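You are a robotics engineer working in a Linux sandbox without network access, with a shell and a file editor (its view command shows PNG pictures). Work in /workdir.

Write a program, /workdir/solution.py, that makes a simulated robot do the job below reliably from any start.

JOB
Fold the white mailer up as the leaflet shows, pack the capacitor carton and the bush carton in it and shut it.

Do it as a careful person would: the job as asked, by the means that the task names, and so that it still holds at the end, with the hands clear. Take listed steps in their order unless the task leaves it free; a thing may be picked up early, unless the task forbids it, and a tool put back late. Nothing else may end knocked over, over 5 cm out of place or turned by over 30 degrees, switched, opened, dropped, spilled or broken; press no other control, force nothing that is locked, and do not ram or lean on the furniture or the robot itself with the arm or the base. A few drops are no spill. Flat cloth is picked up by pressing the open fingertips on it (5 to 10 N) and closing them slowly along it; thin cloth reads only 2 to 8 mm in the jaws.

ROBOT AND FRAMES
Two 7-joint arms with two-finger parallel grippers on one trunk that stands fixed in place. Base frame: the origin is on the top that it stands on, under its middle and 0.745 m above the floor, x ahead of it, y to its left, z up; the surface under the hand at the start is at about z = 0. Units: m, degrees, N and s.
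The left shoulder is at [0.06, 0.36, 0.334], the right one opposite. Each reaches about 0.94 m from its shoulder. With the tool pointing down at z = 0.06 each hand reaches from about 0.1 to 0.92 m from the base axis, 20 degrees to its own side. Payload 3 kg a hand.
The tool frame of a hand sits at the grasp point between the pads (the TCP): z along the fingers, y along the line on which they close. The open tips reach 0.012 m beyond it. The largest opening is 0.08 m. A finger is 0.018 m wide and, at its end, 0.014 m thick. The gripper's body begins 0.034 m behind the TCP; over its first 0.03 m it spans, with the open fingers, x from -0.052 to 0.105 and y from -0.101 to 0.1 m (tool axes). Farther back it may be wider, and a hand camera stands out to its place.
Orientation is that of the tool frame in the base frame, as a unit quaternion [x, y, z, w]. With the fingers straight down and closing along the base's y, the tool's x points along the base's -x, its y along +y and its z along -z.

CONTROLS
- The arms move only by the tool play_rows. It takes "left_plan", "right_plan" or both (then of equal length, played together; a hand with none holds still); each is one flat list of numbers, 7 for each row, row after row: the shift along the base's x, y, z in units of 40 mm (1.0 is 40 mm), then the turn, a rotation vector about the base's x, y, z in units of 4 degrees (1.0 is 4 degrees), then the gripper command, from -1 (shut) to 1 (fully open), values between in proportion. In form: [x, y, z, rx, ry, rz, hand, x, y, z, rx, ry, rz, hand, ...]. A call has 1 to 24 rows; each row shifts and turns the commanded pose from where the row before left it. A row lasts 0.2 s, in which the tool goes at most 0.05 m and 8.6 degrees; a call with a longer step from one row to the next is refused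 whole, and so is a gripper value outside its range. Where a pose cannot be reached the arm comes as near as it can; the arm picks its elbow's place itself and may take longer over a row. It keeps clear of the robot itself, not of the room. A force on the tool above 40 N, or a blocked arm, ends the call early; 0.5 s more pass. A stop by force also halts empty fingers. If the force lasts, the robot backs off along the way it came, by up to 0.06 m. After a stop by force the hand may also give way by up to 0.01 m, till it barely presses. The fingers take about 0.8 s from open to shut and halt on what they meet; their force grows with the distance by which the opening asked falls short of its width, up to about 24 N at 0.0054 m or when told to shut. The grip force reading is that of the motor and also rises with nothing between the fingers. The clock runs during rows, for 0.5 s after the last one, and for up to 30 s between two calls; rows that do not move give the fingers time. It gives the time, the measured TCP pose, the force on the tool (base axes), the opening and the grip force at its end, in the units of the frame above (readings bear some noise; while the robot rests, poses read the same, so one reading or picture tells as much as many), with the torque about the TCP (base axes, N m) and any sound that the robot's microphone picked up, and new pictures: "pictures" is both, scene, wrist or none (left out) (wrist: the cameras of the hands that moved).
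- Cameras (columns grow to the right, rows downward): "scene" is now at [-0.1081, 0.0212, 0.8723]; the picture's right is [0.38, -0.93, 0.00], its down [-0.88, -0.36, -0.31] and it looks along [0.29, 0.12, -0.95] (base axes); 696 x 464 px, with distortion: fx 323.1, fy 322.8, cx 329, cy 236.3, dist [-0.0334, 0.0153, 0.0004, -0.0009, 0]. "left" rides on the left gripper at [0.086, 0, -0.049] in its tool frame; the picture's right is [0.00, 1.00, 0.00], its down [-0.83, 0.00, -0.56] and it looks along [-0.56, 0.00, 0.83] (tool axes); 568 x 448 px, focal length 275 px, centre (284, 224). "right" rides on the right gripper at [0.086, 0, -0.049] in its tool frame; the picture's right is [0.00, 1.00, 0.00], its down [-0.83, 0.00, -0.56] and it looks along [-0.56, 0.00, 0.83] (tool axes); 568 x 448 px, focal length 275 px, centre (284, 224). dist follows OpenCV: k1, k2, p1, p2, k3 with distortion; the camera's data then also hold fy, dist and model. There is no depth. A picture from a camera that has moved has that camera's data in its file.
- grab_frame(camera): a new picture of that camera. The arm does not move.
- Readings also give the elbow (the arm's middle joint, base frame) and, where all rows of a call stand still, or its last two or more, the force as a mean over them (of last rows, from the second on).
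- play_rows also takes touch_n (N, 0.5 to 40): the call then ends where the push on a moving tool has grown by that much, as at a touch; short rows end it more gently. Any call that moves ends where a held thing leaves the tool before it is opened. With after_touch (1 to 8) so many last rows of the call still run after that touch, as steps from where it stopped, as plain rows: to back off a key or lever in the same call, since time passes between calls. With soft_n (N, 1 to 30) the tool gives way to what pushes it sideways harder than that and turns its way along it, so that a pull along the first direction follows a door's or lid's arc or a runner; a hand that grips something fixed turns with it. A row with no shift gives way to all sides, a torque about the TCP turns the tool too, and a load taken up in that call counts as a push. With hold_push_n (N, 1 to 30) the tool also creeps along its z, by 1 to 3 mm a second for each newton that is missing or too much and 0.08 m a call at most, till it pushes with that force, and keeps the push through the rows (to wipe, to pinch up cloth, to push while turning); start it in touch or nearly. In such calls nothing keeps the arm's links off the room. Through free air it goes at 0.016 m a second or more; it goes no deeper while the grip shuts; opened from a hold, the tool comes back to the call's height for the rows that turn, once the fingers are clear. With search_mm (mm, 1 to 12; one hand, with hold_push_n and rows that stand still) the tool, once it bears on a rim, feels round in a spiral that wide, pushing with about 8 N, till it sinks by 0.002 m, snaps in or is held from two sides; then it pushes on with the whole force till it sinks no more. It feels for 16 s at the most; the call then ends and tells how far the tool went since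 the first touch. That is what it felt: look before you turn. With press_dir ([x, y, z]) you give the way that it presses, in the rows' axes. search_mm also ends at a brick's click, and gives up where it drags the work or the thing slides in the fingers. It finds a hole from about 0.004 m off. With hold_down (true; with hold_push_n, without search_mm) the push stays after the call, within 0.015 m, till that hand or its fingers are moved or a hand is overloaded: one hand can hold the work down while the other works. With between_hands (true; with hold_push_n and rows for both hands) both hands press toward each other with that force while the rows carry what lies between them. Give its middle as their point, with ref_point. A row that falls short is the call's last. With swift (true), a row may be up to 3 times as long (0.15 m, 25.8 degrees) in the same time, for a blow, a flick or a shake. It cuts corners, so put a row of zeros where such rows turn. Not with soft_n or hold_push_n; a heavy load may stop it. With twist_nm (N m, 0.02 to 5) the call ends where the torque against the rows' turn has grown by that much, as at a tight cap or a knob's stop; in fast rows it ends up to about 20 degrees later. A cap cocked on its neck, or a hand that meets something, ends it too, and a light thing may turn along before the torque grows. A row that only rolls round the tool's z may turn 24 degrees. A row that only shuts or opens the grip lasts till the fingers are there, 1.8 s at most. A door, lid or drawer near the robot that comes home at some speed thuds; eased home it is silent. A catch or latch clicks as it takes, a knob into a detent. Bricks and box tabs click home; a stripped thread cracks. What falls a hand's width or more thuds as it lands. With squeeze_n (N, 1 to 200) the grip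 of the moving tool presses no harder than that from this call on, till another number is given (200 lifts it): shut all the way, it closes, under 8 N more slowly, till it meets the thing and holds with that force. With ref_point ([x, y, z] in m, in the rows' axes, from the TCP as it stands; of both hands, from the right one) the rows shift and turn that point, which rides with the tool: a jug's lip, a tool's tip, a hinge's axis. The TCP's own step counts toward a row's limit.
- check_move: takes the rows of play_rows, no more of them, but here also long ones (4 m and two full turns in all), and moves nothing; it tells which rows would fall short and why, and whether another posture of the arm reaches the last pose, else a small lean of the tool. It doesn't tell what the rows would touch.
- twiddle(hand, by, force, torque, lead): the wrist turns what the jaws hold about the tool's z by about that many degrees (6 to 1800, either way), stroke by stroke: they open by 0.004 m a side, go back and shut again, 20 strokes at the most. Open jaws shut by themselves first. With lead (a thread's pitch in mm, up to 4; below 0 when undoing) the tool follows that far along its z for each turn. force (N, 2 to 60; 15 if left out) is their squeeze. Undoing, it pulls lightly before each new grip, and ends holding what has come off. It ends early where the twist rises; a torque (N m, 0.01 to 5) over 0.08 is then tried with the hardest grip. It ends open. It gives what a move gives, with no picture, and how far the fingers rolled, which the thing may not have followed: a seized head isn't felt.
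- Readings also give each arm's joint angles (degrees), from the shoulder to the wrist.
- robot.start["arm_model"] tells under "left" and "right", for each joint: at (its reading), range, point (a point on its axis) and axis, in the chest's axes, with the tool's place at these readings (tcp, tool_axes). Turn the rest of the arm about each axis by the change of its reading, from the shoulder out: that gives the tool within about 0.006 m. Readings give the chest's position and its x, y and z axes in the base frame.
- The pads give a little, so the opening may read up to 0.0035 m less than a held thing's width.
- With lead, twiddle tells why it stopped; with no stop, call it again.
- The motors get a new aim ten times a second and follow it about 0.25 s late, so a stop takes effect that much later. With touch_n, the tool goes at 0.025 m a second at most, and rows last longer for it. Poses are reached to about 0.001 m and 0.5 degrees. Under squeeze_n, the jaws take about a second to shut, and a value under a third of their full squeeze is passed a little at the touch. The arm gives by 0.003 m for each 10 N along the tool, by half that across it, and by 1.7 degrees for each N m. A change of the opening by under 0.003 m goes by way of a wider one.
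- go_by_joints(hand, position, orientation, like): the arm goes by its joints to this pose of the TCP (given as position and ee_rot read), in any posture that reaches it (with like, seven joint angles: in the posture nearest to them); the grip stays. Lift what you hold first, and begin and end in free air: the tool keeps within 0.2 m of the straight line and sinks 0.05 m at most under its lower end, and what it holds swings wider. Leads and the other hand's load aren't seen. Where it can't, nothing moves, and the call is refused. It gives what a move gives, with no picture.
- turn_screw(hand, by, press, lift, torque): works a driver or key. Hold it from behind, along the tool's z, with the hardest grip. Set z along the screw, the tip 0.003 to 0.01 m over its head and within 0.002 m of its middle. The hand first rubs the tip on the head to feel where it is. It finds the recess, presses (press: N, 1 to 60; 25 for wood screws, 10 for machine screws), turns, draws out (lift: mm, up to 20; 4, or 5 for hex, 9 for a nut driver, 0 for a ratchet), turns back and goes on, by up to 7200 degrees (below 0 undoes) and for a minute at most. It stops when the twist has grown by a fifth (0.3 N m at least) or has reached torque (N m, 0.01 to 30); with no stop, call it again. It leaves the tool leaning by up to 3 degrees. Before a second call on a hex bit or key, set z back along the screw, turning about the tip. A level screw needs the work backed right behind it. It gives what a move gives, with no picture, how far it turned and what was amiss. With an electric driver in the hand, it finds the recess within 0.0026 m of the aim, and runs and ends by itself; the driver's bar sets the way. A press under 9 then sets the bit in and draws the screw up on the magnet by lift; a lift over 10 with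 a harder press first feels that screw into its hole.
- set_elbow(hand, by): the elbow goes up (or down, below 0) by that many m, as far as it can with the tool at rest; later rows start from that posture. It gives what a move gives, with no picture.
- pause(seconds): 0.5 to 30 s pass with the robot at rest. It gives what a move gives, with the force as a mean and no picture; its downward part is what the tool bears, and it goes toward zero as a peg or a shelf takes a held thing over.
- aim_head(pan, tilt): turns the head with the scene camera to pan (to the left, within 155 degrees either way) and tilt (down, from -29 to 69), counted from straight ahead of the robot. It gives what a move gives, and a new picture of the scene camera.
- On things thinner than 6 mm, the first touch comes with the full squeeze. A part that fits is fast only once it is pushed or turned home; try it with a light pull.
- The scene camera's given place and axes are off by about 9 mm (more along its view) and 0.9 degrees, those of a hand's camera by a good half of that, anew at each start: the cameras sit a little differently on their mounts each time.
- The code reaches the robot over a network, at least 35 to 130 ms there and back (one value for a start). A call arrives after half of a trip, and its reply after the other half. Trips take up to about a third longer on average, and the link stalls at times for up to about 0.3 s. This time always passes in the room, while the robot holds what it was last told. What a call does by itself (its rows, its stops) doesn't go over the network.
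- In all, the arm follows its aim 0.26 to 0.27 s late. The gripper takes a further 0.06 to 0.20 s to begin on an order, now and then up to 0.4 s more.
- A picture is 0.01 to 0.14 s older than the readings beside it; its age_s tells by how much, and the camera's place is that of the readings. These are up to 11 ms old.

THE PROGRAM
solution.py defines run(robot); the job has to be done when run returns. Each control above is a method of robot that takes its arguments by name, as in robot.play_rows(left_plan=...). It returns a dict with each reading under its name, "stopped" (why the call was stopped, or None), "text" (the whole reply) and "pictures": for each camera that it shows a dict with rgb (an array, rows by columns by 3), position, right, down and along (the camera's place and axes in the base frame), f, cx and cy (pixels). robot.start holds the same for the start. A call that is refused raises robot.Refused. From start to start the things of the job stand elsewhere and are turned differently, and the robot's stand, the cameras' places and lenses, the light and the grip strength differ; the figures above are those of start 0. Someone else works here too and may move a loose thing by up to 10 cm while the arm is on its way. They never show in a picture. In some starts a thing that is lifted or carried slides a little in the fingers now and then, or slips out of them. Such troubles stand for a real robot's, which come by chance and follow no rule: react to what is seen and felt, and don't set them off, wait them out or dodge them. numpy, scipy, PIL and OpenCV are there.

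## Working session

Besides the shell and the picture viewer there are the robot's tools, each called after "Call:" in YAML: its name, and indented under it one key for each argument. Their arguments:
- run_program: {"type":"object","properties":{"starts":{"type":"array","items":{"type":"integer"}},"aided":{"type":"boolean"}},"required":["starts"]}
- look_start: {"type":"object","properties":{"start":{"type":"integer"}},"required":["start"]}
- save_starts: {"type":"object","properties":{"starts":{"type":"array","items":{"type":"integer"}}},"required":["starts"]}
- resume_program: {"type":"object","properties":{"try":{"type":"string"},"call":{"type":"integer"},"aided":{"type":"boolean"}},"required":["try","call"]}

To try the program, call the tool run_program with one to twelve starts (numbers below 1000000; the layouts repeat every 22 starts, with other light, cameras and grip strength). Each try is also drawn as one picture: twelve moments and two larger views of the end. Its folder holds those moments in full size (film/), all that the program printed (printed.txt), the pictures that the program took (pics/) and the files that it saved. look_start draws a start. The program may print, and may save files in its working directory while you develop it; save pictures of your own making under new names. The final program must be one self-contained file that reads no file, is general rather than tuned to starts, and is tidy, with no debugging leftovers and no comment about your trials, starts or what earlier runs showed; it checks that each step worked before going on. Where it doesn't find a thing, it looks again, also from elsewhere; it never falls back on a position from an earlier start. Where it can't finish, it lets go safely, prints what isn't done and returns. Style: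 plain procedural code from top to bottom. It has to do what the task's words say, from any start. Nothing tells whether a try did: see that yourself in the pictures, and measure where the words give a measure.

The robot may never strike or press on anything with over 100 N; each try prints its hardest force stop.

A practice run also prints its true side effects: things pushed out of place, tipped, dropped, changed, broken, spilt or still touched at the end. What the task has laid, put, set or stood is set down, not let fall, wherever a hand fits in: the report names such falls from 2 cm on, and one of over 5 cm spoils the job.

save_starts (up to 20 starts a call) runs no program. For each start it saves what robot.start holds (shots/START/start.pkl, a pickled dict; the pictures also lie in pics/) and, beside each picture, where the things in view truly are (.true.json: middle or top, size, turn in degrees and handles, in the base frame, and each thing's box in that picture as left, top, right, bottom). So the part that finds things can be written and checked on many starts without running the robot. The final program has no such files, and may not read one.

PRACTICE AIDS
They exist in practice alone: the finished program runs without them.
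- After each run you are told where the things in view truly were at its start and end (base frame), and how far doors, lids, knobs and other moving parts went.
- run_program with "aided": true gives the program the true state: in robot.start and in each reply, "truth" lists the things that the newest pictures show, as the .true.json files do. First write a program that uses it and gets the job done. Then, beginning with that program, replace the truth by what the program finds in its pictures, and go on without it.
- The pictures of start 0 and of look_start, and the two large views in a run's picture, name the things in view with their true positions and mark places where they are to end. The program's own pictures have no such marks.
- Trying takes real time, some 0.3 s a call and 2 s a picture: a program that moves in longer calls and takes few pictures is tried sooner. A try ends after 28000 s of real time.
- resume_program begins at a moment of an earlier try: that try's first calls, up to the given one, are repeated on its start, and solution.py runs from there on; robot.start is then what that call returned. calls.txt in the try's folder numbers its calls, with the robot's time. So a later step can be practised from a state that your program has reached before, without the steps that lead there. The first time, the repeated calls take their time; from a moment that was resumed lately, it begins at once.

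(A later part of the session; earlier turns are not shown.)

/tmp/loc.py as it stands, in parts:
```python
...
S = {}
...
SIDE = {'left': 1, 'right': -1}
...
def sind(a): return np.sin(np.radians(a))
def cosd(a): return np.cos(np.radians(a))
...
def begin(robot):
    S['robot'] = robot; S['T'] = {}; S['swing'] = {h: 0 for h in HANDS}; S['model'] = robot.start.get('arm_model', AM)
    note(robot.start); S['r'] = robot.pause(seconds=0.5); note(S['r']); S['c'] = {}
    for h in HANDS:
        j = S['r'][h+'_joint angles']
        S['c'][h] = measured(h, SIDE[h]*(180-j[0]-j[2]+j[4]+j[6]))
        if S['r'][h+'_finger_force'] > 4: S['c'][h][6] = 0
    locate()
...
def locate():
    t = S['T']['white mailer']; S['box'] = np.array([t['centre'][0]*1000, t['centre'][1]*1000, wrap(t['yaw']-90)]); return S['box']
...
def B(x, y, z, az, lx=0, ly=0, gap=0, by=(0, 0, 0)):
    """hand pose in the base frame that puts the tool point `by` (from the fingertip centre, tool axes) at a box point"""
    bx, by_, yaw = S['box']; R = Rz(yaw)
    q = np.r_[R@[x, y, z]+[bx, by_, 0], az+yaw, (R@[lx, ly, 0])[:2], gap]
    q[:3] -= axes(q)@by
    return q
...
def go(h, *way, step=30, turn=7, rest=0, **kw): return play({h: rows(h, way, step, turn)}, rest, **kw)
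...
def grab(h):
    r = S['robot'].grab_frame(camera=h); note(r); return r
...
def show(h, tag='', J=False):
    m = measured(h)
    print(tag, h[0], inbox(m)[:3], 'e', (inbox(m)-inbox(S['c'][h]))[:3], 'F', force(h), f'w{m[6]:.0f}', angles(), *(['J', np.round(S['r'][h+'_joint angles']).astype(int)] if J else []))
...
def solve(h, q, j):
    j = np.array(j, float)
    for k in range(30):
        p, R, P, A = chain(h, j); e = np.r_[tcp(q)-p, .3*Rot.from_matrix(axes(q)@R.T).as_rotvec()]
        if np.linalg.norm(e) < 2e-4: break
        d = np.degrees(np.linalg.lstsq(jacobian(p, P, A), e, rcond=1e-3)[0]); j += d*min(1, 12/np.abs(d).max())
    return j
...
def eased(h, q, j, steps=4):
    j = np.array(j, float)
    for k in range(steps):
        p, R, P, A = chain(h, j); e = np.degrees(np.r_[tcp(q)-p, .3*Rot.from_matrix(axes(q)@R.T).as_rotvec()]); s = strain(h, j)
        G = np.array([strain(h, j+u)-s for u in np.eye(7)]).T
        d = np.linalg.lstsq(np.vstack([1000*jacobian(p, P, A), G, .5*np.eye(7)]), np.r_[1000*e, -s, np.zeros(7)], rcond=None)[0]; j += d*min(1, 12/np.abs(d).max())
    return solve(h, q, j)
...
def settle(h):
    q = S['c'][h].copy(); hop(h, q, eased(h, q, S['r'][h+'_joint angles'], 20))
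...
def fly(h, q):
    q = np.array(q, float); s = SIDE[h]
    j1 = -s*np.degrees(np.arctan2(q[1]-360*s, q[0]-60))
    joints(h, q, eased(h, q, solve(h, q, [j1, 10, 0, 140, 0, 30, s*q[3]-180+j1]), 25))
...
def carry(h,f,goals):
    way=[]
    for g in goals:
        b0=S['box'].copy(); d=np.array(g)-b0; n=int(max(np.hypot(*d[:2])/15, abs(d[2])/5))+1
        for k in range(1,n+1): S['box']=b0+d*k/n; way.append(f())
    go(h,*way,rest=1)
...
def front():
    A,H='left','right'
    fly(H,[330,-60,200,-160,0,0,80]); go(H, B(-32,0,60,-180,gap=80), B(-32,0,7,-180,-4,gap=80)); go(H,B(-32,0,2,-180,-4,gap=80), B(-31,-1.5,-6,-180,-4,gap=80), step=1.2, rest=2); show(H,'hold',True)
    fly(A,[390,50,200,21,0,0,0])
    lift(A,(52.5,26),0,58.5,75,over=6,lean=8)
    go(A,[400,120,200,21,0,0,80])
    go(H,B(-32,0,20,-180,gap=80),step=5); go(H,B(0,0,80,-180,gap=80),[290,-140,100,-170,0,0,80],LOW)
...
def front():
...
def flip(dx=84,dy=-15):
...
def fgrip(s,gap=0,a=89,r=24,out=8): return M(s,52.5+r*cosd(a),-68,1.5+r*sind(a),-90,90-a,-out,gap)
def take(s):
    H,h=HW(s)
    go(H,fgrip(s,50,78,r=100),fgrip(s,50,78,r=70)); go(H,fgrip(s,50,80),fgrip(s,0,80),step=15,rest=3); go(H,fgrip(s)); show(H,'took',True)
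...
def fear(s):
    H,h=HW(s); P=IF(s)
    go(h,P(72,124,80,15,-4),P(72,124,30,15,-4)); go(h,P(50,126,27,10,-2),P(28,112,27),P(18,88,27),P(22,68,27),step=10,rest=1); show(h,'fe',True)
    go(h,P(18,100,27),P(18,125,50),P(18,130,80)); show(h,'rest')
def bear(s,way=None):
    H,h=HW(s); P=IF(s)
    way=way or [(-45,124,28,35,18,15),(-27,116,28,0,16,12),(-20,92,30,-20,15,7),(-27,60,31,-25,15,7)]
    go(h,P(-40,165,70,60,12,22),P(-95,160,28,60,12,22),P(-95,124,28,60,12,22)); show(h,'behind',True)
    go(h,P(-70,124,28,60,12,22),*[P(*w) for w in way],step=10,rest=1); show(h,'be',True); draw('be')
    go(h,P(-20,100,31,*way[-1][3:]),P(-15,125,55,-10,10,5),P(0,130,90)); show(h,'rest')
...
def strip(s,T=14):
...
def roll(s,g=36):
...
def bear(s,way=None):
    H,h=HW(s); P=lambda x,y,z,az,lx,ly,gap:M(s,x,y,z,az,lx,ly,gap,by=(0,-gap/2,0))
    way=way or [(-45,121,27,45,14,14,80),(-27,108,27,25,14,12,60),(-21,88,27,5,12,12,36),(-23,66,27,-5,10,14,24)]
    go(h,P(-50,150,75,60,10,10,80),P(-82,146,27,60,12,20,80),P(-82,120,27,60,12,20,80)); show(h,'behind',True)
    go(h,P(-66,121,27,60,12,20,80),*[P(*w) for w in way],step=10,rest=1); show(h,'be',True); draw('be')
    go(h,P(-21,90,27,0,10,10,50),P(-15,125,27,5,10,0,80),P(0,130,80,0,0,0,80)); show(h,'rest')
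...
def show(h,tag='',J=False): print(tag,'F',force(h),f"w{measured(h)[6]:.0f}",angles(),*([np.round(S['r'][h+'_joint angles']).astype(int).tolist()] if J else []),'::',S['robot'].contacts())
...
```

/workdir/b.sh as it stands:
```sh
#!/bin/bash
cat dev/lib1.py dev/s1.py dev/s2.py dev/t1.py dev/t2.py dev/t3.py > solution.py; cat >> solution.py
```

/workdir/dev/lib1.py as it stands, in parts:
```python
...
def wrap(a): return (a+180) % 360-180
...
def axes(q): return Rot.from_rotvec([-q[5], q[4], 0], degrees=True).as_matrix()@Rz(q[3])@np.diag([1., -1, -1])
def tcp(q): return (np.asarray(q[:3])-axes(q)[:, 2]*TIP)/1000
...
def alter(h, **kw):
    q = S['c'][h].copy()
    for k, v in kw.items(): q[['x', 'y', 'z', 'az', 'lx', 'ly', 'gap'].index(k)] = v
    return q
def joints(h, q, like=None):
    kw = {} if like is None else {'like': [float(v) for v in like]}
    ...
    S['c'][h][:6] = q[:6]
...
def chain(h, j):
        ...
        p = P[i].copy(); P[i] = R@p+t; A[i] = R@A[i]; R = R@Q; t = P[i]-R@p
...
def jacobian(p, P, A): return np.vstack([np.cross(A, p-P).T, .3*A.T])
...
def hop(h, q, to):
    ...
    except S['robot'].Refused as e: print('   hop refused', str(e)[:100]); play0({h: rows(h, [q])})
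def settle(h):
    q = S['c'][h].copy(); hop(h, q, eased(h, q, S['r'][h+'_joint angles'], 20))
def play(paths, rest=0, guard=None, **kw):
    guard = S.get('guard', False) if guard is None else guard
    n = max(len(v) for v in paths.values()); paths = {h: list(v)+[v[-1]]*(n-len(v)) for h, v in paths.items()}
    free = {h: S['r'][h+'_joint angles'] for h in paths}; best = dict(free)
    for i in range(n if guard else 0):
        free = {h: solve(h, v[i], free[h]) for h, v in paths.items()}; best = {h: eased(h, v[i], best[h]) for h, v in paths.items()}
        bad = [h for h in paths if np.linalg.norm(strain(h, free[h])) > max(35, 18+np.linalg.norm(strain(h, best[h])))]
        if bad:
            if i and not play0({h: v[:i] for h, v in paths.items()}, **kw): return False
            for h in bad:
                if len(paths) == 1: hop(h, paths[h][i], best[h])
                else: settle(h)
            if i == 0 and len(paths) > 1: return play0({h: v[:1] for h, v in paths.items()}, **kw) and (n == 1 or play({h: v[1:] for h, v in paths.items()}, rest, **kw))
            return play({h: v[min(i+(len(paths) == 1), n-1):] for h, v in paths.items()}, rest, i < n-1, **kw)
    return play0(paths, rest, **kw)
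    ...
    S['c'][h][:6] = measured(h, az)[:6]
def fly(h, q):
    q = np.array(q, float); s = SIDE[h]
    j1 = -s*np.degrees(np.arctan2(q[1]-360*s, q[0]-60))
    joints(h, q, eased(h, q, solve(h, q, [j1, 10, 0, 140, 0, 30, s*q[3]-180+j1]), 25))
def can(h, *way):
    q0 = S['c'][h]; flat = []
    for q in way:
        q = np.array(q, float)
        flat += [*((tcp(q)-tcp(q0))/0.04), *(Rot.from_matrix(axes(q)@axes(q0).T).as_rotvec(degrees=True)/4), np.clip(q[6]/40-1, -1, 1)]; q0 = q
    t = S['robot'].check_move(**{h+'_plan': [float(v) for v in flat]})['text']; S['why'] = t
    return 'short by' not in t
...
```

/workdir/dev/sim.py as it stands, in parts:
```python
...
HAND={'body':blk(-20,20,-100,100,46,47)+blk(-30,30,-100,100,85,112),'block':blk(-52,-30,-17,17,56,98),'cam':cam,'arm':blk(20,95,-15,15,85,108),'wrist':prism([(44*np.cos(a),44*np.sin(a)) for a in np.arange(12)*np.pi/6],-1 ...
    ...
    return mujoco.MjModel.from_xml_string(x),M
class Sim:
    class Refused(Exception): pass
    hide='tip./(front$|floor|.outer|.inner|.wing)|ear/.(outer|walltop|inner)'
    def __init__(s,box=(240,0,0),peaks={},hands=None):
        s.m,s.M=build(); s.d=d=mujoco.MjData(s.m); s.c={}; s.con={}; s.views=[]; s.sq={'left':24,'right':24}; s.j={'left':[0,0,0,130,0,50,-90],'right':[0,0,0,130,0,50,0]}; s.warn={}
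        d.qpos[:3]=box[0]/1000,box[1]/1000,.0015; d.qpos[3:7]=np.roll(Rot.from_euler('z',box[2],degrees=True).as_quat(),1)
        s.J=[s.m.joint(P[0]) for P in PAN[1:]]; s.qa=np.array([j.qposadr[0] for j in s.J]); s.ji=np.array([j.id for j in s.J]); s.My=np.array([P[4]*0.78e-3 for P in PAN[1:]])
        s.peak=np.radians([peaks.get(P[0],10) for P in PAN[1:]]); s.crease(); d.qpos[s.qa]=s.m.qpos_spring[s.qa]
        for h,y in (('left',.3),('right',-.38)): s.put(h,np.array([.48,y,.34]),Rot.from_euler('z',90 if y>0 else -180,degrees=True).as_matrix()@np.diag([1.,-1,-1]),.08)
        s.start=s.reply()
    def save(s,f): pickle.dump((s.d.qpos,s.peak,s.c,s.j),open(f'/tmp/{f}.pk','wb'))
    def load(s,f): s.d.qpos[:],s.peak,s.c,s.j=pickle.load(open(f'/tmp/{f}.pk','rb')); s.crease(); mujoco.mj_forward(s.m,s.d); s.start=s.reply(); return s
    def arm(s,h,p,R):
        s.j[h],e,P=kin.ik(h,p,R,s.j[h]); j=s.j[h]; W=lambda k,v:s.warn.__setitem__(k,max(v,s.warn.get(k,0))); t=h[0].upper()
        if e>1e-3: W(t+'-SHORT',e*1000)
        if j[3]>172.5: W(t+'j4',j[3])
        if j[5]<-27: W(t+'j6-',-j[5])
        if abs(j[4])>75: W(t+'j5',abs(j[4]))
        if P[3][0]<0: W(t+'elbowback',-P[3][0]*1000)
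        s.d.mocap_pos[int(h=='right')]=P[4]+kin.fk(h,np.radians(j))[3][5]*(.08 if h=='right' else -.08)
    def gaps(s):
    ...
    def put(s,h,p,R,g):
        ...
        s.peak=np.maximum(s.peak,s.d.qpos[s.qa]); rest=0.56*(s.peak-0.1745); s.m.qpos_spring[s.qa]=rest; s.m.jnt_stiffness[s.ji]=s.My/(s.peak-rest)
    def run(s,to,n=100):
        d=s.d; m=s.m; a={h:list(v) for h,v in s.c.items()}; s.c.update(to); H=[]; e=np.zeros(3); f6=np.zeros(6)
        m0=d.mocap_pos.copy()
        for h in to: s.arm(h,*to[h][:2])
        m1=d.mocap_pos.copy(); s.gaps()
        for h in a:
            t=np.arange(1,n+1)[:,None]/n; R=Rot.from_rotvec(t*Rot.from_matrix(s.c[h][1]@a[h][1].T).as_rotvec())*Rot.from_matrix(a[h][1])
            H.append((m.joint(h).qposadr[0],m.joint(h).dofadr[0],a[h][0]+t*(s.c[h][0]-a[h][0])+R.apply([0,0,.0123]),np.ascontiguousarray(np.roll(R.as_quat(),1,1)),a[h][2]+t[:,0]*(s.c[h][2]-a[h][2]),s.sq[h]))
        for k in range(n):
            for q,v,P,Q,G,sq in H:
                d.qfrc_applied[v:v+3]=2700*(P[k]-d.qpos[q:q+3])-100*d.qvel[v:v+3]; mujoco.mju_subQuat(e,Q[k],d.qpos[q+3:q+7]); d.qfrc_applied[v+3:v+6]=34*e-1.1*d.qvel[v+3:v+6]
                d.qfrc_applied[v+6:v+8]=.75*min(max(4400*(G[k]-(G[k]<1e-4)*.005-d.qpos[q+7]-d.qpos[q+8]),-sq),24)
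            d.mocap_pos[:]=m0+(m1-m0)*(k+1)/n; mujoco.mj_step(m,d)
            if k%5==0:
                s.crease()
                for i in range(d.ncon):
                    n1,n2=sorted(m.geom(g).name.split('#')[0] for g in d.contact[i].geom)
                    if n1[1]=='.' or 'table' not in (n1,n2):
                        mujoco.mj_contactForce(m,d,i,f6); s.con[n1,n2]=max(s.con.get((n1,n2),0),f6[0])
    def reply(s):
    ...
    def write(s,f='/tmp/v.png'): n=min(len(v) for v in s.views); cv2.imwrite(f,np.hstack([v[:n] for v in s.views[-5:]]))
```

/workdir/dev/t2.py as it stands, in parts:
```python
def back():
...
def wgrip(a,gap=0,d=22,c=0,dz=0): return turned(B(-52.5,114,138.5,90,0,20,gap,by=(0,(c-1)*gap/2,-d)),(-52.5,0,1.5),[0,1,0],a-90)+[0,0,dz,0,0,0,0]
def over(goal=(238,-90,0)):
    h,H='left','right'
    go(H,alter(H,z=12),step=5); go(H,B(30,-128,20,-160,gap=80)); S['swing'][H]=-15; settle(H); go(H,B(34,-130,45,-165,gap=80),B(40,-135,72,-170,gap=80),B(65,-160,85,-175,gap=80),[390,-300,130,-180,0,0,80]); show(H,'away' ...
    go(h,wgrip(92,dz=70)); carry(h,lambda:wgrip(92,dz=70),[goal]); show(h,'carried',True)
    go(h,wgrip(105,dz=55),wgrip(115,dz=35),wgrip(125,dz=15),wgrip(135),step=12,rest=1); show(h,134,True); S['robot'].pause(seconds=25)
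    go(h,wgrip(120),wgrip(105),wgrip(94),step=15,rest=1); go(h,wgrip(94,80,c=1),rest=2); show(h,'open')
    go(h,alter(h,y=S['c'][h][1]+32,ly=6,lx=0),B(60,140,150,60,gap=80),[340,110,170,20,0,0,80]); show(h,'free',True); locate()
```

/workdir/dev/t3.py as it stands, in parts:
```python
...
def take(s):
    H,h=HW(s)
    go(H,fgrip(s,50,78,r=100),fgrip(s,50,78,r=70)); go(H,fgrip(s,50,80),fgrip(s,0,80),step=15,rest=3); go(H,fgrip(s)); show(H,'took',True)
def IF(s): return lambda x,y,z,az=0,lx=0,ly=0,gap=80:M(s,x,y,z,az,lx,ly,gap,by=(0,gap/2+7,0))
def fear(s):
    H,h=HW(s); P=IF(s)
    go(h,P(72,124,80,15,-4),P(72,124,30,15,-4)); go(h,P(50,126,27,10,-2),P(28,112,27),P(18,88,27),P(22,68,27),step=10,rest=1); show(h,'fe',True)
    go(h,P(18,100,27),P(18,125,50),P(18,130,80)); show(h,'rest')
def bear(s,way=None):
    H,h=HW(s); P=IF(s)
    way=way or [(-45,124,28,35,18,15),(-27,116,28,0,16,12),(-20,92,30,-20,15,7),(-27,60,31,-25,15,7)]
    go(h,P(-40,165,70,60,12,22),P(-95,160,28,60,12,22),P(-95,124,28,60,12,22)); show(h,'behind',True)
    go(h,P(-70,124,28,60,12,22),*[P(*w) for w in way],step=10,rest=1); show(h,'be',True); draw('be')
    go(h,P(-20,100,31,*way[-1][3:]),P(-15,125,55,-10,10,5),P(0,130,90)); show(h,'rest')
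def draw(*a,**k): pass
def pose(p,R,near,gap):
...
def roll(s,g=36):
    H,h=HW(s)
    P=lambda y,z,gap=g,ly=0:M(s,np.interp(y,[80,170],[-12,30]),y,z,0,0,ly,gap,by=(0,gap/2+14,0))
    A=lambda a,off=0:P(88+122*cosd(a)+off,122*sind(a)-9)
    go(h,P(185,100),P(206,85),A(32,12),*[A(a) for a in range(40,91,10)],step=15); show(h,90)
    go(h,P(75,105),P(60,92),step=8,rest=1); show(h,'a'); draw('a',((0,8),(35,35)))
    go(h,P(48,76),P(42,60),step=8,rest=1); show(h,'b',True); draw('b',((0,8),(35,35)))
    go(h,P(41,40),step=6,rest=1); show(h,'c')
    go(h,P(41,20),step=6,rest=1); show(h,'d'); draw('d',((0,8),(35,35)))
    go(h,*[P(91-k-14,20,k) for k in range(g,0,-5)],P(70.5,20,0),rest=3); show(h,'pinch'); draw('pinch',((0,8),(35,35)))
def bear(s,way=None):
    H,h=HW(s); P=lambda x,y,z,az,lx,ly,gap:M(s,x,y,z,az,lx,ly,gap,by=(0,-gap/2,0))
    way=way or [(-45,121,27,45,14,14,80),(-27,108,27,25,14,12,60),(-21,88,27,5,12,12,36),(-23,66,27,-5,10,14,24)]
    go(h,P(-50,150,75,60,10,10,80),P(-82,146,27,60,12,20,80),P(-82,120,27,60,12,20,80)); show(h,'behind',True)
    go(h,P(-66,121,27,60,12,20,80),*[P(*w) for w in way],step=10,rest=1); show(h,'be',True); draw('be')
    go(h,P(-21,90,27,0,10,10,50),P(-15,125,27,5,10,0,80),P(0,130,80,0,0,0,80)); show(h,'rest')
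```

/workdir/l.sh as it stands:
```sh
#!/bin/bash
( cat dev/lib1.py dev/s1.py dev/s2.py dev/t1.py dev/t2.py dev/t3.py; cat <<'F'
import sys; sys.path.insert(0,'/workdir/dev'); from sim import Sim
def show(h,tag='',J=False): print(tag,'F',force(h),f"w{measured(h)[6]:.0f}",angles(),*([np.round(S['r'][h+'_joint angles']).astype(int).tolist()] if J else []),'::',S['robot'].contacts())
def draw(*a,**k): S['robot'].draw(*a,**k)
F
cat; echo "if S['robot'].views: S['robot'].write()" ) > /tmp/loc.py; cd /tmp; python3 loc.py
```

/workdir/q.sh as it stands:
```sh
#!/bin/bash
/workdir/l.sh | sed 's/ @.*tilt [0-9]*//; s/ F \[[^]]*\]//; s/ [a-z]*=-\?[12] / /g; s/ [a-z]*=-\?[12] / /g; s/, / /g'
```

View /tmp/m.png

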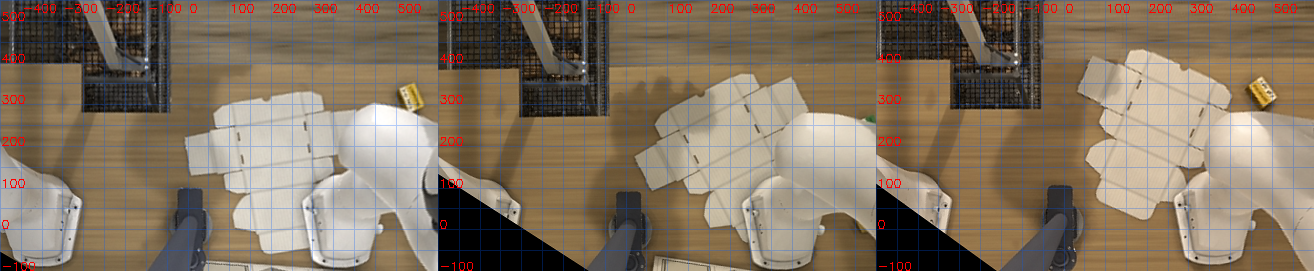

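```bash
cd /workdir
python3 - <<'E'
p='dev/sim.py'; s=open(p).read()
s=s.replace("        if P[3][0]<0: W(t+'elbowback',-P[3][0]*1000)\n","        for k,v in clear(h,j).items():\n            if v<12: s.warn[t+k]=min(v,s.warn.get(t+k,99))\n")
s=s.replace("class Sim:",'''BOXES={'pole':[((365,150,-99),(900,190,530)),((415,100,-99),(900,140,530)),((415,200,-99),(900,240,530)),((-900,-590,-99),(-65,-550,530))],'shelf':[((395,400,-99),(900,900,900))],'post':[((-22,-22,0),(22,22,900))],'shirt':[((230,190,0),(400,400,60))]}
def spheres(h,j):
    p,R,P,A=kin.fk(h,np.radians(j)); P=P*1000; sg=1 if h=='right' else -1; e=P[4]+A[4]*384*np.sign((P[3]-P[4])@A[4]); L=lambda a,b,r,n=6:[np.r_[a+(b-a)*t,r] for t in np.linspace(0,1,n)]
    tip=p*1000+R[:,2]*12.3; side=A[5]*sg
    out=L(P[1],P[2],60)+L(P[3]-55*A[3],P[3]+55*A[3],56,3)+L(e,(e+P[4])/2,58)+L((e+P[4])/2+70*side,P[4]+95*side,30)+L(P[4],P[4]+80*side,52,3)+L(tip-R[:,2]*125,tip-R[:,2]*240,44,4)
    return np.array(out+[np.r_[tip+R@v,0] for k in ('body','block','cam') for v in HAND[k]]+[np.r_[tip,9]])
def clear(h,j):
    X=spheres(h,j); C,r=X[:,:3],X[:,3]; o={k:min((np.linalg.norm(C-np.clip(C,a,b),axis=1)-r).min() for a,b in v) for k,v in BOXES.items()}
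    m=(C[:,2]-r<265)&(C[:,1]-r<90); edge=np.interp(C[:,1],[-400,-320,-272,-115,0,20,90],[335,342,354,383,360,375,375])
    o['leaf']=min(((edge+.577*C[:,2]-C[:,0])*.866-r)[m],default=99); return o
class Sim:''')
open(p,'w').write(s)
E
./q.sh <<'E' | sed 's/|+.*|-//; s/!gap[^ ]*//' | cut -c1-130
begin(Sim((192,-112,0)))
front(); flip()
begin(Sim().load('flip')); S['c']['right']=B(28,-124,-5,-160,4*cosd(-160),4*sind(-160),80);
back(); S['robot'].save('back'); over(); S['robot'].save('over')
E
```

```text
hold w80  [55 20 21 167 32 -6 42] ::  !Lpole:-20 !Lshelf:0 
push w-0  [56 31 4 130 -11 23 -110] ::  !Lpole:6  !Lleaf:-15
70 w-0 F=68  ::  !Lleaf:-6 
rest w-0 F=32  ::  
90 w-0 F=83  ::   !Lleaf:-4
105 w-0 F=102  ::  
120 w-0 F=117  ::   !Lpole:10
130 w-0 F=127  ::  !Lpole:-3 
rest w-0 F=72  ::   !Lpole:8 !Lleaf:2
hold w80 F=72  [54 20 27 170 35 -9 45] :: R.tip+/back:5.0 R.tip-/back:5.0 !Lleaf:0  !Lpole:-5
push w-0 F=94  [51 30 13 133 -23 23 -96] :: L.body/front:29.4 L.fin-/front:0.8 R.tip+/back:5.0 R.tip-/back:5.0 !Lpole:0 !Lleaf:10 
47 w-0 F=72  :: L.body/front:27.2 R.tip+/back:5.3 R.tip-/back:6.0 
eased w-0 F=54  :: R.tip+/back:5.0 R.tip-/back:5.0 
rocked w80 F=58  [54 17 8 168 29 -5 33] :: R.tip+/back:5.0 R.tip-/back:5.0  !Lpole:10
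shoved w80 F=59  [54 19 -3 159 24 2 27] :: 
pre w80 F=59  [24 13 6 174 11 -7 -1] ::  !R-SHORT:3 !Rj4:174
swivel w80 F=59  [32 15 -19 169 -61 -6 54] ::  !Rj4:174 !~r:3
hold w80 F=59  [58 29 -42 165 -59 -22 58] ::  !Rleaf:-3
down w80 F=75 B=12  [78 22 6 166 9 -27 -94] ::  !Lpole:-16 !Lshelf:0
32 w80 F=75 B=26 lid=3  [71 10 9 168 8 -17 -84] :: 
40 w80 F=75 B=35 lid=7  [61 7 17 167 15 -15 -50] :: 
92 w80 F=75 B=88 lid=7  [-34 26 74 156 -57 9 1] :: 
grip w-0 F=75 B=91  :: 
away w80 F=77 B=82 lid=10  [-2 -14 14 168 7 26 5] :: L.block/tuckflap:11.0 !Rj5:117 !Rleaf:-1 !~r:2 !Rj4:174
carried w-0 F=76 B=56  [-67 37 116 169 -55 23 11] :: L.block/tuckflap:8.1
134 w0 F=77 B=133  [-42 66 69 144 -31 44 -24] :: L.block/tuckflap:8.9 -backear/floor:7.7 +backear/floor:7.7 !Lshelf:-58 !Lpole:-52
open w80 F=76 B=73  :: -backear/floor:7.1 +backear/floor:7.1 !Lpole:-36 !Lshelf:-58
free w80 F=76 B=73  [-67 49 103 155 -60 58 -76] ::  !Lpole:-17
```

```bash
cd /workdir; python3 - <<'E'
p='dev/sim.py'; s=open(p).read()
s=s.replace("    def run(s,to,n=100):\n","    kin=False\n    def run(s,to,n=100):\n        if s.kin:\n            for h in to: s.put(h,*to[h])\n            return s.gaps()\n")
s=s.replace("        s.start=s.reply()\n    def save","        s.start=s.reply(); s.warn={}\n    def save")
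s=s.replace("((395,400,-99)","((440,400,-99)")
open(p,'w').write(s)
p='dev/t2.py'; s=open(p).read()
s=s.replace("show(h,'carried',True)\n","S['swing'][h]=S.get('sw',30); settle(h); show(h,'carried',True)\n")
s=s.replace("show(h,'open')","show(h,'open',True)").replace("B(60,140,150,60,gap=80),[340,110,170,20,0,0,80]","B(50,150,140,60,gap=80)")
open(p,'w').write(s)
E
cat > k.sh <<'E'
#!/bin/bash
( echo "Sim.kin=True"; cat ) | /workdir/q.sh | sed 's/ w-\?[0-9]* .*|-[^[:]*/ /; s/:: *//' | cut -c1-130
E
chmod +x k.sh
./k.sh <<'E' | grep -E "^(carr|134|open|free)"
for sw in (0,15,30,45):
    begin(Sim().load('flip')); S['sw']=sw
    back(); over()
E
```

```text
sed: -e expression #1, char 37: unterminated 's' command
```

```bash
cd /workdir; cat > k.sh <<'E'
#!/bin/bash
( echo "Sim.kin=True; angles=lambda:''"; cat ) | /workdir/q.sh | sed 's/:: *//; s/  */ /g' | cut -c1-130
E
./k.sh <<'E' | grep -E "^(carr|134|open|free)"
for sw in (0,15,30,45):
    begin(Sim().load('flip')); S['sw']=sw
    back(); over()
E
```

```text
carried w0 [-52 70 100 165 -82 54 26] !~l:2 !Lj5:82 !Lshelf:9
134 w0 [-49 89 72 141 -55 60 -7] !Lj5:80 !Lshelf:-23 !Lpole:-52 !Lleaf:8
open w80 [-47 68 83 163 -96 47 29] !Lpole:-52 !Lshelf:-23 !Lj5:96
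free w80 [-49 64 94 154 -74 69 -18] !Lj5:91 !Lshelf:-11 !Lpole:2
carried w0 [-54 63 102 165 -79 48 25] !Lj5:79 !~l:1
134 w0 [-48 85 72 142 -52 56 -9] !Lj5:76 !Lshelf:-29 !Lpole:-52 !Lleaf:8
open w80 [-45 59 84 163 -93 39 30] !Lpole:-52 !Lshelf:-27 !Lj5:93
free w80 [-50 58 94 154 -71 64 -19] !Lj5:88 !Lshelf:4 !Lpole:2
carried w0 [-55 58 103 166 -76 43 23] !Lj5:76 !~l:1
134 w0 [-47 81 71 142 -48 54 -12] !Lshelf:-32 !Lpole:-52 !Lleaf:8
open w80 [-44 51 84 163 -91 32 30] !Lpole:-50 !Lshelf:-30 !Lj5:91
free w80 [-51 53 95 154 -68 59 -21] !Lj5:85 !Lpole:2
carried w0 [-57 53 105 166 -72 38 22] !~l:1
134 w0 [-46 78 71 143 -45 52 -14] !Lshelf:-34 !Lpole:-52 !Lleaf:8
open w80 [-43 44 84 163 -87 25 30] !Lpole:-47 !Lshelf:-31 !Lj5:87
free w80 [-51 49 95 155 -65 56 -22] !Lj5:81 !Lpole:2
```

```bash
cd /workdir; ./k.sh <<'E'
begin(Sim().load('flip')); h='left'
def canon(h,q):
    s=SIDE[h]; j1=-s*np.degrees(np.arctan2(q[1]-360*s, q[0]-60)); return eased(h, q, solve(h, q, [j1, 10, 0, 140, 0, 30, s*q[3]-180+j1]), 25).round().astype(int)
for sw in (0,40):
  S['swing'][h]=sw; locate(); print(canon(h,wgrip(92)),canon(h,wgrip(92,dz=70)))
  for y in (-90,-140):
    S['box']=np.array([238,y,0.]); print(y,*[canon(h,q) for q in (wgrip(92,dz=70),wgrip(135),wgrip(94))])
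import itertools
def back(l):
    def P(a,az,lx,ly,y=125.5,d=14,off=0):
        r=133+(125.5-y)*0.35
        return B(-52.5-r*cosd(a),y,1.5+r*sind(a),az,lx,ly,80,by=(0,-40+off,-d))
    fly(h,[190,0,150,15,0,0,80]); go(h,P(14,12,-4,18.5,d=-30,off=15),P(14,12,-4,18.5,d=18,off=10))
    go(h,P(14,16,-4,18.5,d=18,off=1),P(23,20,-4,19,d=15),P(32,25,-4.5,19,d=12),step=10,rest=1)
    go(h,P(34,45,-5+l/2,19),P(36,68,-5+l,19),P(40,68,-6+l,19,y=105),step=10,rest=1)
    f=lambda a,v:np.interp(a,[40,75,92],v)
    go(h,*[P(a,f(a,[68,85,90]),f(a,[-6+l,-6+l,2]),20,f(a,[105,108,114]),d=f(a,[14,18,22])) for a in np.linspace(40,92,12)],step=14,rest=1); show(h,l,True)
for l in (-6,-4,-2,0,2,4): begin(Sim().load('flip')); back(l)
E
```

```text
[ 74 -1 -4 159 68 9 -86] [ 91 -19 -33 165 7 15 -38]
-90 [ 86 -25 -21 173 5 14 -30] [-30 42 65 146 8 39 -52] [131 -14 -68 172 12 -3 -39]
-140 [ 97 -16 -28 165 6 12 -27] [-21 46 63 140 7 38 -47] [ 71 1 8 157 69 8 -78]
[ 72 -1 -2 159 68 9 -86] [ 60 -16 5 163 38 19 -59]
-90 [ 66 -23 7 171 38 17 -52] [ 30 17 12 142 52 56 -83] [ 96 -5 -20 164 72 7 -84]
-140 [ 66 -14 9 163 36 15 -48] [ 31 21 16 136 52 55 -78] [ 75 1 3 157 69 8 -78]
-6 w80 [-35 27 74 156 -58 10 2] !Lpost:-22
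-4 w80 [-34 26 74 156 -58 9 2] !Lpost:-11
-2 w80 [-35 27 74 156 -59 10 2] !Lpost:1
0 w80 [-34 26 74 156 -57 9 1] 
2 w80 [-34 26 74 157 -56 9 0] 
4 w80 [-33 23 73 158 -50 7 -4] 
```

```bash
cd /workdir; python3 - <<'E'
p='dev/lib1.py'; s=open(p).read()
i=s.index("def settle(h):"); j=s.index("def play(paths")
s=s[:i]+'''def canon(h, q):
    s = SIDE[h]; j1 = -s*np.degrees(np.arctan2(q[1]-360*s, q[0]-60))
    return eased(h, q, solve(h, q, [j1, 10, 0, 140, 0, 30, s*q[3]-180+j1]), 25)
def settle(h, swing=None):
    if swing is not None: S['swing'][h] = swing
    q = S['c'][h].copy(); hop(h, q, canon(h, q))
'''+s[j:]
open(p,'w').write(s)
p='dev/t2.py'; s=open(p).read()
s=s.replace("go(h,wgrip(92,dz=70)); carry(h,lambda:wgrip(92,dz=70),[goal]); S['swing'][h]=S.get('sw',30); settle(h);","go(h,wgrip(92,dz=70)); settle(h,40); carry(h,lambda:wgrip(92,dz=70),[goal]);")
s=s.replace("goal=(238,-90,0)","goal=(236,-108,0)").replace("go(h,alter(h,y=S['c'][h][1]+32,ly=6,lx=0),B(50,150,140,60,gap=80))","go(h,alter(h,y=S['c'][h][1]+32,ly=0,lx=0),B(40,150,140,60,gap=80)); settle(h,0)")
open(p,'w').write(s)
E
./q.sh <<'E' | tail -n +6 | sed 's/|-[^[:]*//; s/::  *//' | cut -c1-140
begin(Sim().load('flip')); S['c']['right']=B(28,-124,-5,-160,4*cosd(-160),4*sind(-160),80);
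back(); over(); S['robot'].save('over')
fly('right',[340,-170,150,-100,0,0,80]); take(1); carry('right',lambda:fgrip(1),[(250,-70,0)]); bear(1); fear(1); strip(1); roll(1);  S['robot'].save('roll')
E
```

```text
sed: -e expression #1, char 23: unterminated 's' command
```

```bash
cd /workdir; ./q.sh <<'E' | tail -n +6 | sed 's/::  *//' | cut -c1-140
begin(Sim().load('flip')); S['c']['right']=B(28,-124,-5,-160,4*cosd(-160),4*sind(-160),80);
back(); over(); S['robot'].save('over')
fly('right',[340,-170,150,-100,0,0,80]); take(1); carry('right',lambda:fgrip(1),[(250,-70,0)]); bear(1); fear(1); strip(1); roll(1);  S['robot'].save('roll')
E
```

```text
away w80 F=77 B=82 lid=10 |+ |- [-2 -14 14 168 7 26 5] L.block/tuckflap:11.0 !Rj5:117 !Rleaf:-1 !~r:2 !Rj4:174
carried w-0 F=76 B=56 lid=3 |+ |- [64 -20 11 168 40 17 -52] L.block/tuckflap:8.1 !~l:5
134 w-0 F=77 B=134 |+ w=3 |- [57 18 -13 139 59 62 -85] L.block/tuckflap:7.7 -backear/floor:8.9 +backear/floor:8.8 !Lpole:-25 !Lleaf:3
open w80 F=77 B=74 |+ |- [77 -3 2 162 73 8 -83] -backear/floor:7.8 +backear/floor:7.8 !Lpole:-21
free w80 F=77 B=73 |+ |- [56 -7 0 159 0 28 -64] !~l:1
took w3 F=89 B=70 |+ |- [70 13 -20 162 92 10 -127] !Rleaf:-11 !Rj5:92
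behind w80 F=89 B=66 |+ |- [65 15 3 154 100 18 -150] !Rj5:90 !Rleaf:6 !gap-27L.bulgeR.bulge !Lj5:102 !Lshirt:10
be w24 F=89 B=74 |+ be=120 |- [63 18 7 149 73 13 -187] L.tip-/+backear:2.1 !Lj5:99 !gap-34L.bulgeR.bulge
rest w80 F=89 B=71 |+ be=67 |- L.tip-/+backear:1.2 !gap-21L.wristR.bulge
fe w80 F=89 B=69 |+ fe=140 be=67 |- [69 16 -9 157 18 8 -137] L.fin+/+frontear:3.2 L.tip+/+frontear:0.8 !gap-15L.wristR.bulge !Lpole:0 !Lshir
rest w80 F=89 B=69 |+ fe=79 be=67 |- L.fin+/+frontear:2.2 !gap8L.wristR.bulge
rolled w3 F=83 B=69 |+ fe=79 be=67 |- t=3 [67 4 -21 163 98 18 -140] !Lpole:0 !gap23L.bodyR.bulge !Rj5:98 !Rleaf:7
by w80 F=82 B=69 |+ fe=79 be=67 |- t=3 [102 -4 -49 170 20 6 -148] !Lpole:3
35 w80 F=82 B=69 |+ fe=79 be=67 o=17 t=6 i=5 |- t=3 
60 w80 F=89 B=66 |+ fe=87 be=71 o=53 t=7 i=6 |- [91 2 -34 159 3 20 -126] !Rj5:98 !gap-0L.bodyR.bulge !Rleaf:7
86 w36 F=89 B=66 |+ fe=89 be=85 o=79 t=7 i=6 |- [92 2 -33 154 3 24 -124] !gap-28L.wristR.bulge
rest w36 F=89 B=66 |+ fe=85 be=68 o=41 |- !gap-28L.wristR.bulge
90 w36 F=89 B=65 |+ fe=90 be=88 o=85 t=6 i=5 |- !Lpole:0 !gap-16L.bodyR.bulge !Lj4:174
a w36 F=89 B=65 |+ fe=90 be=90 o=90 t=33 i=9 |- !gap-17L.bodyR.bulge
b w36 F=89 B=65 |+ fe=90 be=90 o=90 t=72 i=25 |- [101 12 -32 155 24 16 -134] !gap-27L.wristR.bulge
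c w36 F=89 B=65 |+ fe=90 be=88 o=87 t=80 i=52 |- !gap-28L.wristR.bulge
d w36 F=89 B=65 |+ fe=90 be=89 o=88 t=79 i=70 |- L.bulge/tuckflap:0.6 !gap-29L.wristR.bulge
pinch w8 F=89 B=65 |+ fe=90 be=90 o=89 t=77 i=104 |- L.bulge/tuckflap:0.6 !gap-29L.wristR.bulge
```

```bash
cd /workdir; python3 - <<'E'
p='dev/lib1.py'; s=open(p).read()
s=s.replace("def play(paths, rest=0,",'''def glide(h, *way, swing=None):
    if swing is not None: S['swing'][h] = swing
    for q in way:
        q = np.array(q, float)
        if abs(q[6]-S['c'][h][6]) > 1: go(h, alter(h, gap=q[6]))
        hop(h, q, canon(h, q))
def play(paths, rest=0,''')
open(p,'w').write(s)
p='dev/t3.py'; s=open(p).read()
i=s.index("def bear(s,way=None):"); j=s.index("def draw(")
s=s[:i]+s[j:]
s=s.replace("go(H,fgrip(s,50,78,r=100),fgrip(s,50,78,r=70)); go(H,fgrip(s,50,80),fgrip(s,0,80),step=15,rest=3); go(H,fgrip(s));","glide(H,fgrip(s,50,86,r=100),fgrip(s,50,86,r=60),fgrip(s,50,86),swing=-20); go(H,fgrip(s,0,86),fgrip(s),rest=3);")
s=s.replace("go(h,P(-50,150,75,60,10,10,80),P(-82,146,27,60,12,20,80),P(-82,120,27,60,12,20,80))","glide(h,P(-50,150,75,60,10,10,80),P(-82,146,27,60,12,20,80),P(-82,120,27,60,12,20,80),swing=-10)")
s=s.replace("go(h,P(72,124,80,15,-4),P(72,124,30,15,-4))","glide(h,P(72,124,80,15,-4),P(72,124,30,15,-4),swing=0)")
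open(p,'w').write(s)
p='dev/t2.py'; s=open(p).read()
s=s.replace("goal=(236,-108,0)","goal=(232,-115,-12)")
open(p,'w').write(s)
E
./k.sh <<'E' | tail -n +7 
begin(Sim().load('flip')); S['c']['right']=B(28,-124,-5,-160,4*cosd(-160),4*sind(-160),80);
locate=lambda:0
back(); over()
fly('right',[300,-190,150,-100,0,0,80]); take(1); carry('right',lambda:fgrip(1),[(250,-70,0)]); show('right','c',True); settle('right'); bear(1); fear(1); strip(1); roll(1)
E
```

```text
carried w0 [64 -18 4 165 39 22 -68] !~l:5
134 w0 [55 23 -10 130 49 68 -86] !Lleaf:-10
open w80 [71 -3 0 160 63 15 -91] !Lleaf:7
free w80 [54 -3 0 154 0 29 -78] !~l:1
took w0 [50 12 3 163 110 4 -135] !Rj4:178 !~r:7 !R-SHORT:30 !Rj5:110 !gap26L.bodyR.bulge
c w0 [48 14 5 159 79 4 -115] !Rj5:103 !gap-8L.blockR.bulge !Rleaf:7
behind w80 [57 15 11 154 100 16 -151] !Rleaf:7 !gap1L.blockR.bulge !~r:4 !Lj5:102 !~l:3 !Lshirt:10
be w24 [55 18 15 149 70 10 -185] !Lj5:98 !gap16L.bodyR.block
rest w80 !gap12L.bodyR.block
fe w80 [55 15 1 158 -2 7 -123] !Lpole:0 !Lshirt:11
rest w80 
rolled w0 [-36 20 49 172 -42 -11 -38] !Lpole:0 !Rleaf:7
by w80 [68 -2 -13 169 32 8 -156] !Lpole:3
35 w80 
60 w80 [60 2 -4 159 0 20 -124] !Rleaf:7
86 w36 [61 2 -3 154 0 24 -122] !gap22L.bodyR.wrist
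rest w36 
90 w36 !Lpole:0 !Lj4:174 !L-SHORT:12
a w36 
b w36 [65 10 -2 156 1 14 -117] !gap23L.bodyR.block
c w36 !gap20L.bodyR.block
d w36 !gap19L.bodyR.block
pinch w0 !gap19L.bodyR.block
```

```bash
cd /workdir; python3 - <<'E'
p='dev/lib1.py'; s=open(p).read()
i=s.index("def canon(h, q):"); j=s.index("def settle(")
s=s[:i]+'''def canon(h, q):
    s = SIDE[h]; swing = S['swing'][h]; j1 = -s*np.degrees(np.arctan2(q[1]-360*s, q[0]-60)); E = np.eye(7)
    j = np.array([j1, 10, 0, 140, swing, 30, s*q[3]-180+j1-swing])
    for k in range(40):
        p, R, P, A = chain(h, j); A[:3] = np.eye(3); P[:3] = P[1]
        e = np.degrees(np.r_[tcp(q)-p, .3*Rot.from_matrix(axes(q)@R.T).as_rotvec()])
        w = np.array([1, 2.5, 12*(j[3] > 172), 6*(j[5] < -29)])
        G = np.array([E[4], A[3, 1]*E[0]-A[3, 0]*E[1], E[3], E[5]])*w[:, None]
        miss = np.array([swing-j[4], -np.degrees(A[3, 2]), 172-j[3], -29-j[5]])*w
        d = np.linalg.lstsq(np.vstack([3000*jacobian(p, P, A), G, .7*E]), np.r_[3000*e, miss, np.zeros(7)], rcond=None)[0]; d *= min(1, 12/np.abs(d).max())
        a, b, c = (Rot.from_rotvec(d[:3], degrees=True)*Rot.from_euler('ZYZ', j[:3]*[-s, 1, -s], degrees=True)).as_euler('ZYZ', degrees=True)*[-s, 1, -s]
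        j = np.r_[(a, b, c) if abs(c) < 90 else (wrap(a+180), -b, wrap(c+180)), j[3:]+d[3:]]
        if np.abs(d).max() < .1: break
    return j
'''+s[j:]
i=s.index("def fly(h, q):"); j=s.index("def can(")
s=s[:i]+'''def fly(h, q, swing=None):
    if swing is not None: S['swing'][h] = swing
    q = np.array(q, float); joints(h, q, canon(h, q))
'''+s[j:]
open(p,'w').write(s)
p='dev/t2.py'; s=open(p).read()
s=s.replace("goal=(232,-115,-12)","goal=(224,-112,-8)")
s=s.replace("step=15,rest=1); go(h,wgrip(94,80,c=1),rest=2)","step=15,rest=1); carry(h,lambda:wgrip(94),[(248,-80,0)]); go(h,wgrip(94,80,c=1),rest=2)")
open(p,'w').write(s)
E
./k.sh <<'E' | tail -n +6 
begin(Sim().load('flip')); S['c']['right']=B(28,-124,-5,-160,4*cosd(-160),4*sind(-160),80);
locate=lambda:0
back(); over()
fly('right',[320,-170,130,-100,0,0,80]); take(1); carry('right',lambda:fgrip(1),[(250,-70,0)]); show('right','c',True); bear(1); fear(1); strip(1); roll(1)
E
```

```text
away w80 [-2 -14 14 168 7 26 5] !Rj5:117 !Rleaf:-1 !~r:2 !Rj4:174
carried w0 [66 -20 6 167 39 20 -61] !~l:5
134 w0 [58 21 -13 134 53 66 -86] !Lpole:4 !Lleaf:-1
open w80 [76 -6 -1 165 74 9 -87] !Lpole:4
free w80 [52 -10 0 162 0 28 -68] !Lpole:1 !~l:1
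took w0 [8 15 22 169 -19 -6 -41] !~r:9 !Rleaf:2
c w0 [10 15 22 168 -18 -5 -41] !Rleaf:7
behind w80 [5 28 38 165 -29 -13 -52] !~l:6 !Lshirt:10 !Lpole:9
be w24 [1 33 44 151 -60 6 -86] !Lpole:-14 !gap16L.bodyR.block
rest w80 !Lpole:-7 !gap12L.bodyR.block
fe w80 [55 15 1 158 -2 7 -123] !~l:7 !Lpole:0 !Lshirt:11
rest w80 
rolled w0 [-37 20 51 172 -39 -11 -40] !Lpole:0 !Rleaf:7
by w80 [68 -2 -12 169 32 8 -156] !Lpole:3
35 w80 
60 w80 [60 2 -3 159 0 20 -124] !Rleaf:7
86 w36 [61 2 -2 154 0 24 -122] !gap22L.bodyR.wrist
rest w36 
90 w36 !Lpole:0 !Lj4:174 !L-SHORT:12
a w36 
b w36 [65 10 -1 156 1 14 -117] !gap23L.bodyR.block
c w36 !gap20L.bodyR.block
d w36 !gap19L.bodyR.block
pinch w0 !gap19L.bodyR.block
```

```bash
cd /workdir; sed -i 's/go(h,P(185,100),P(206,85),A(32,12)/go(h,P(180,92),P(202,80),A(32,12)/' dev/t3.py; ./b.sh <<'E'
def main():
    S['c']['right']=B(28,-124,-5,-160,4*cosd(-160),4*sind(-160),80); S['swing']['right']=-60
    back(); over()
    fly('right',[320,-170,130,-100,0,0,80]); take(1); carry('right',lambda:fgrip(1),[(250,-74,0)]); grab('scene'); bear(1); fear(1); grab('scene'); strip(1); roll(1); grab('left'); grab('right')
    go('left',alter('left',gap=30,y=S['c']['left'][1]),rest=2); go('left',alter('left',z=120)); show('left','end'); grab('left'); grab('right')
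E
```

```text
(no output)
```

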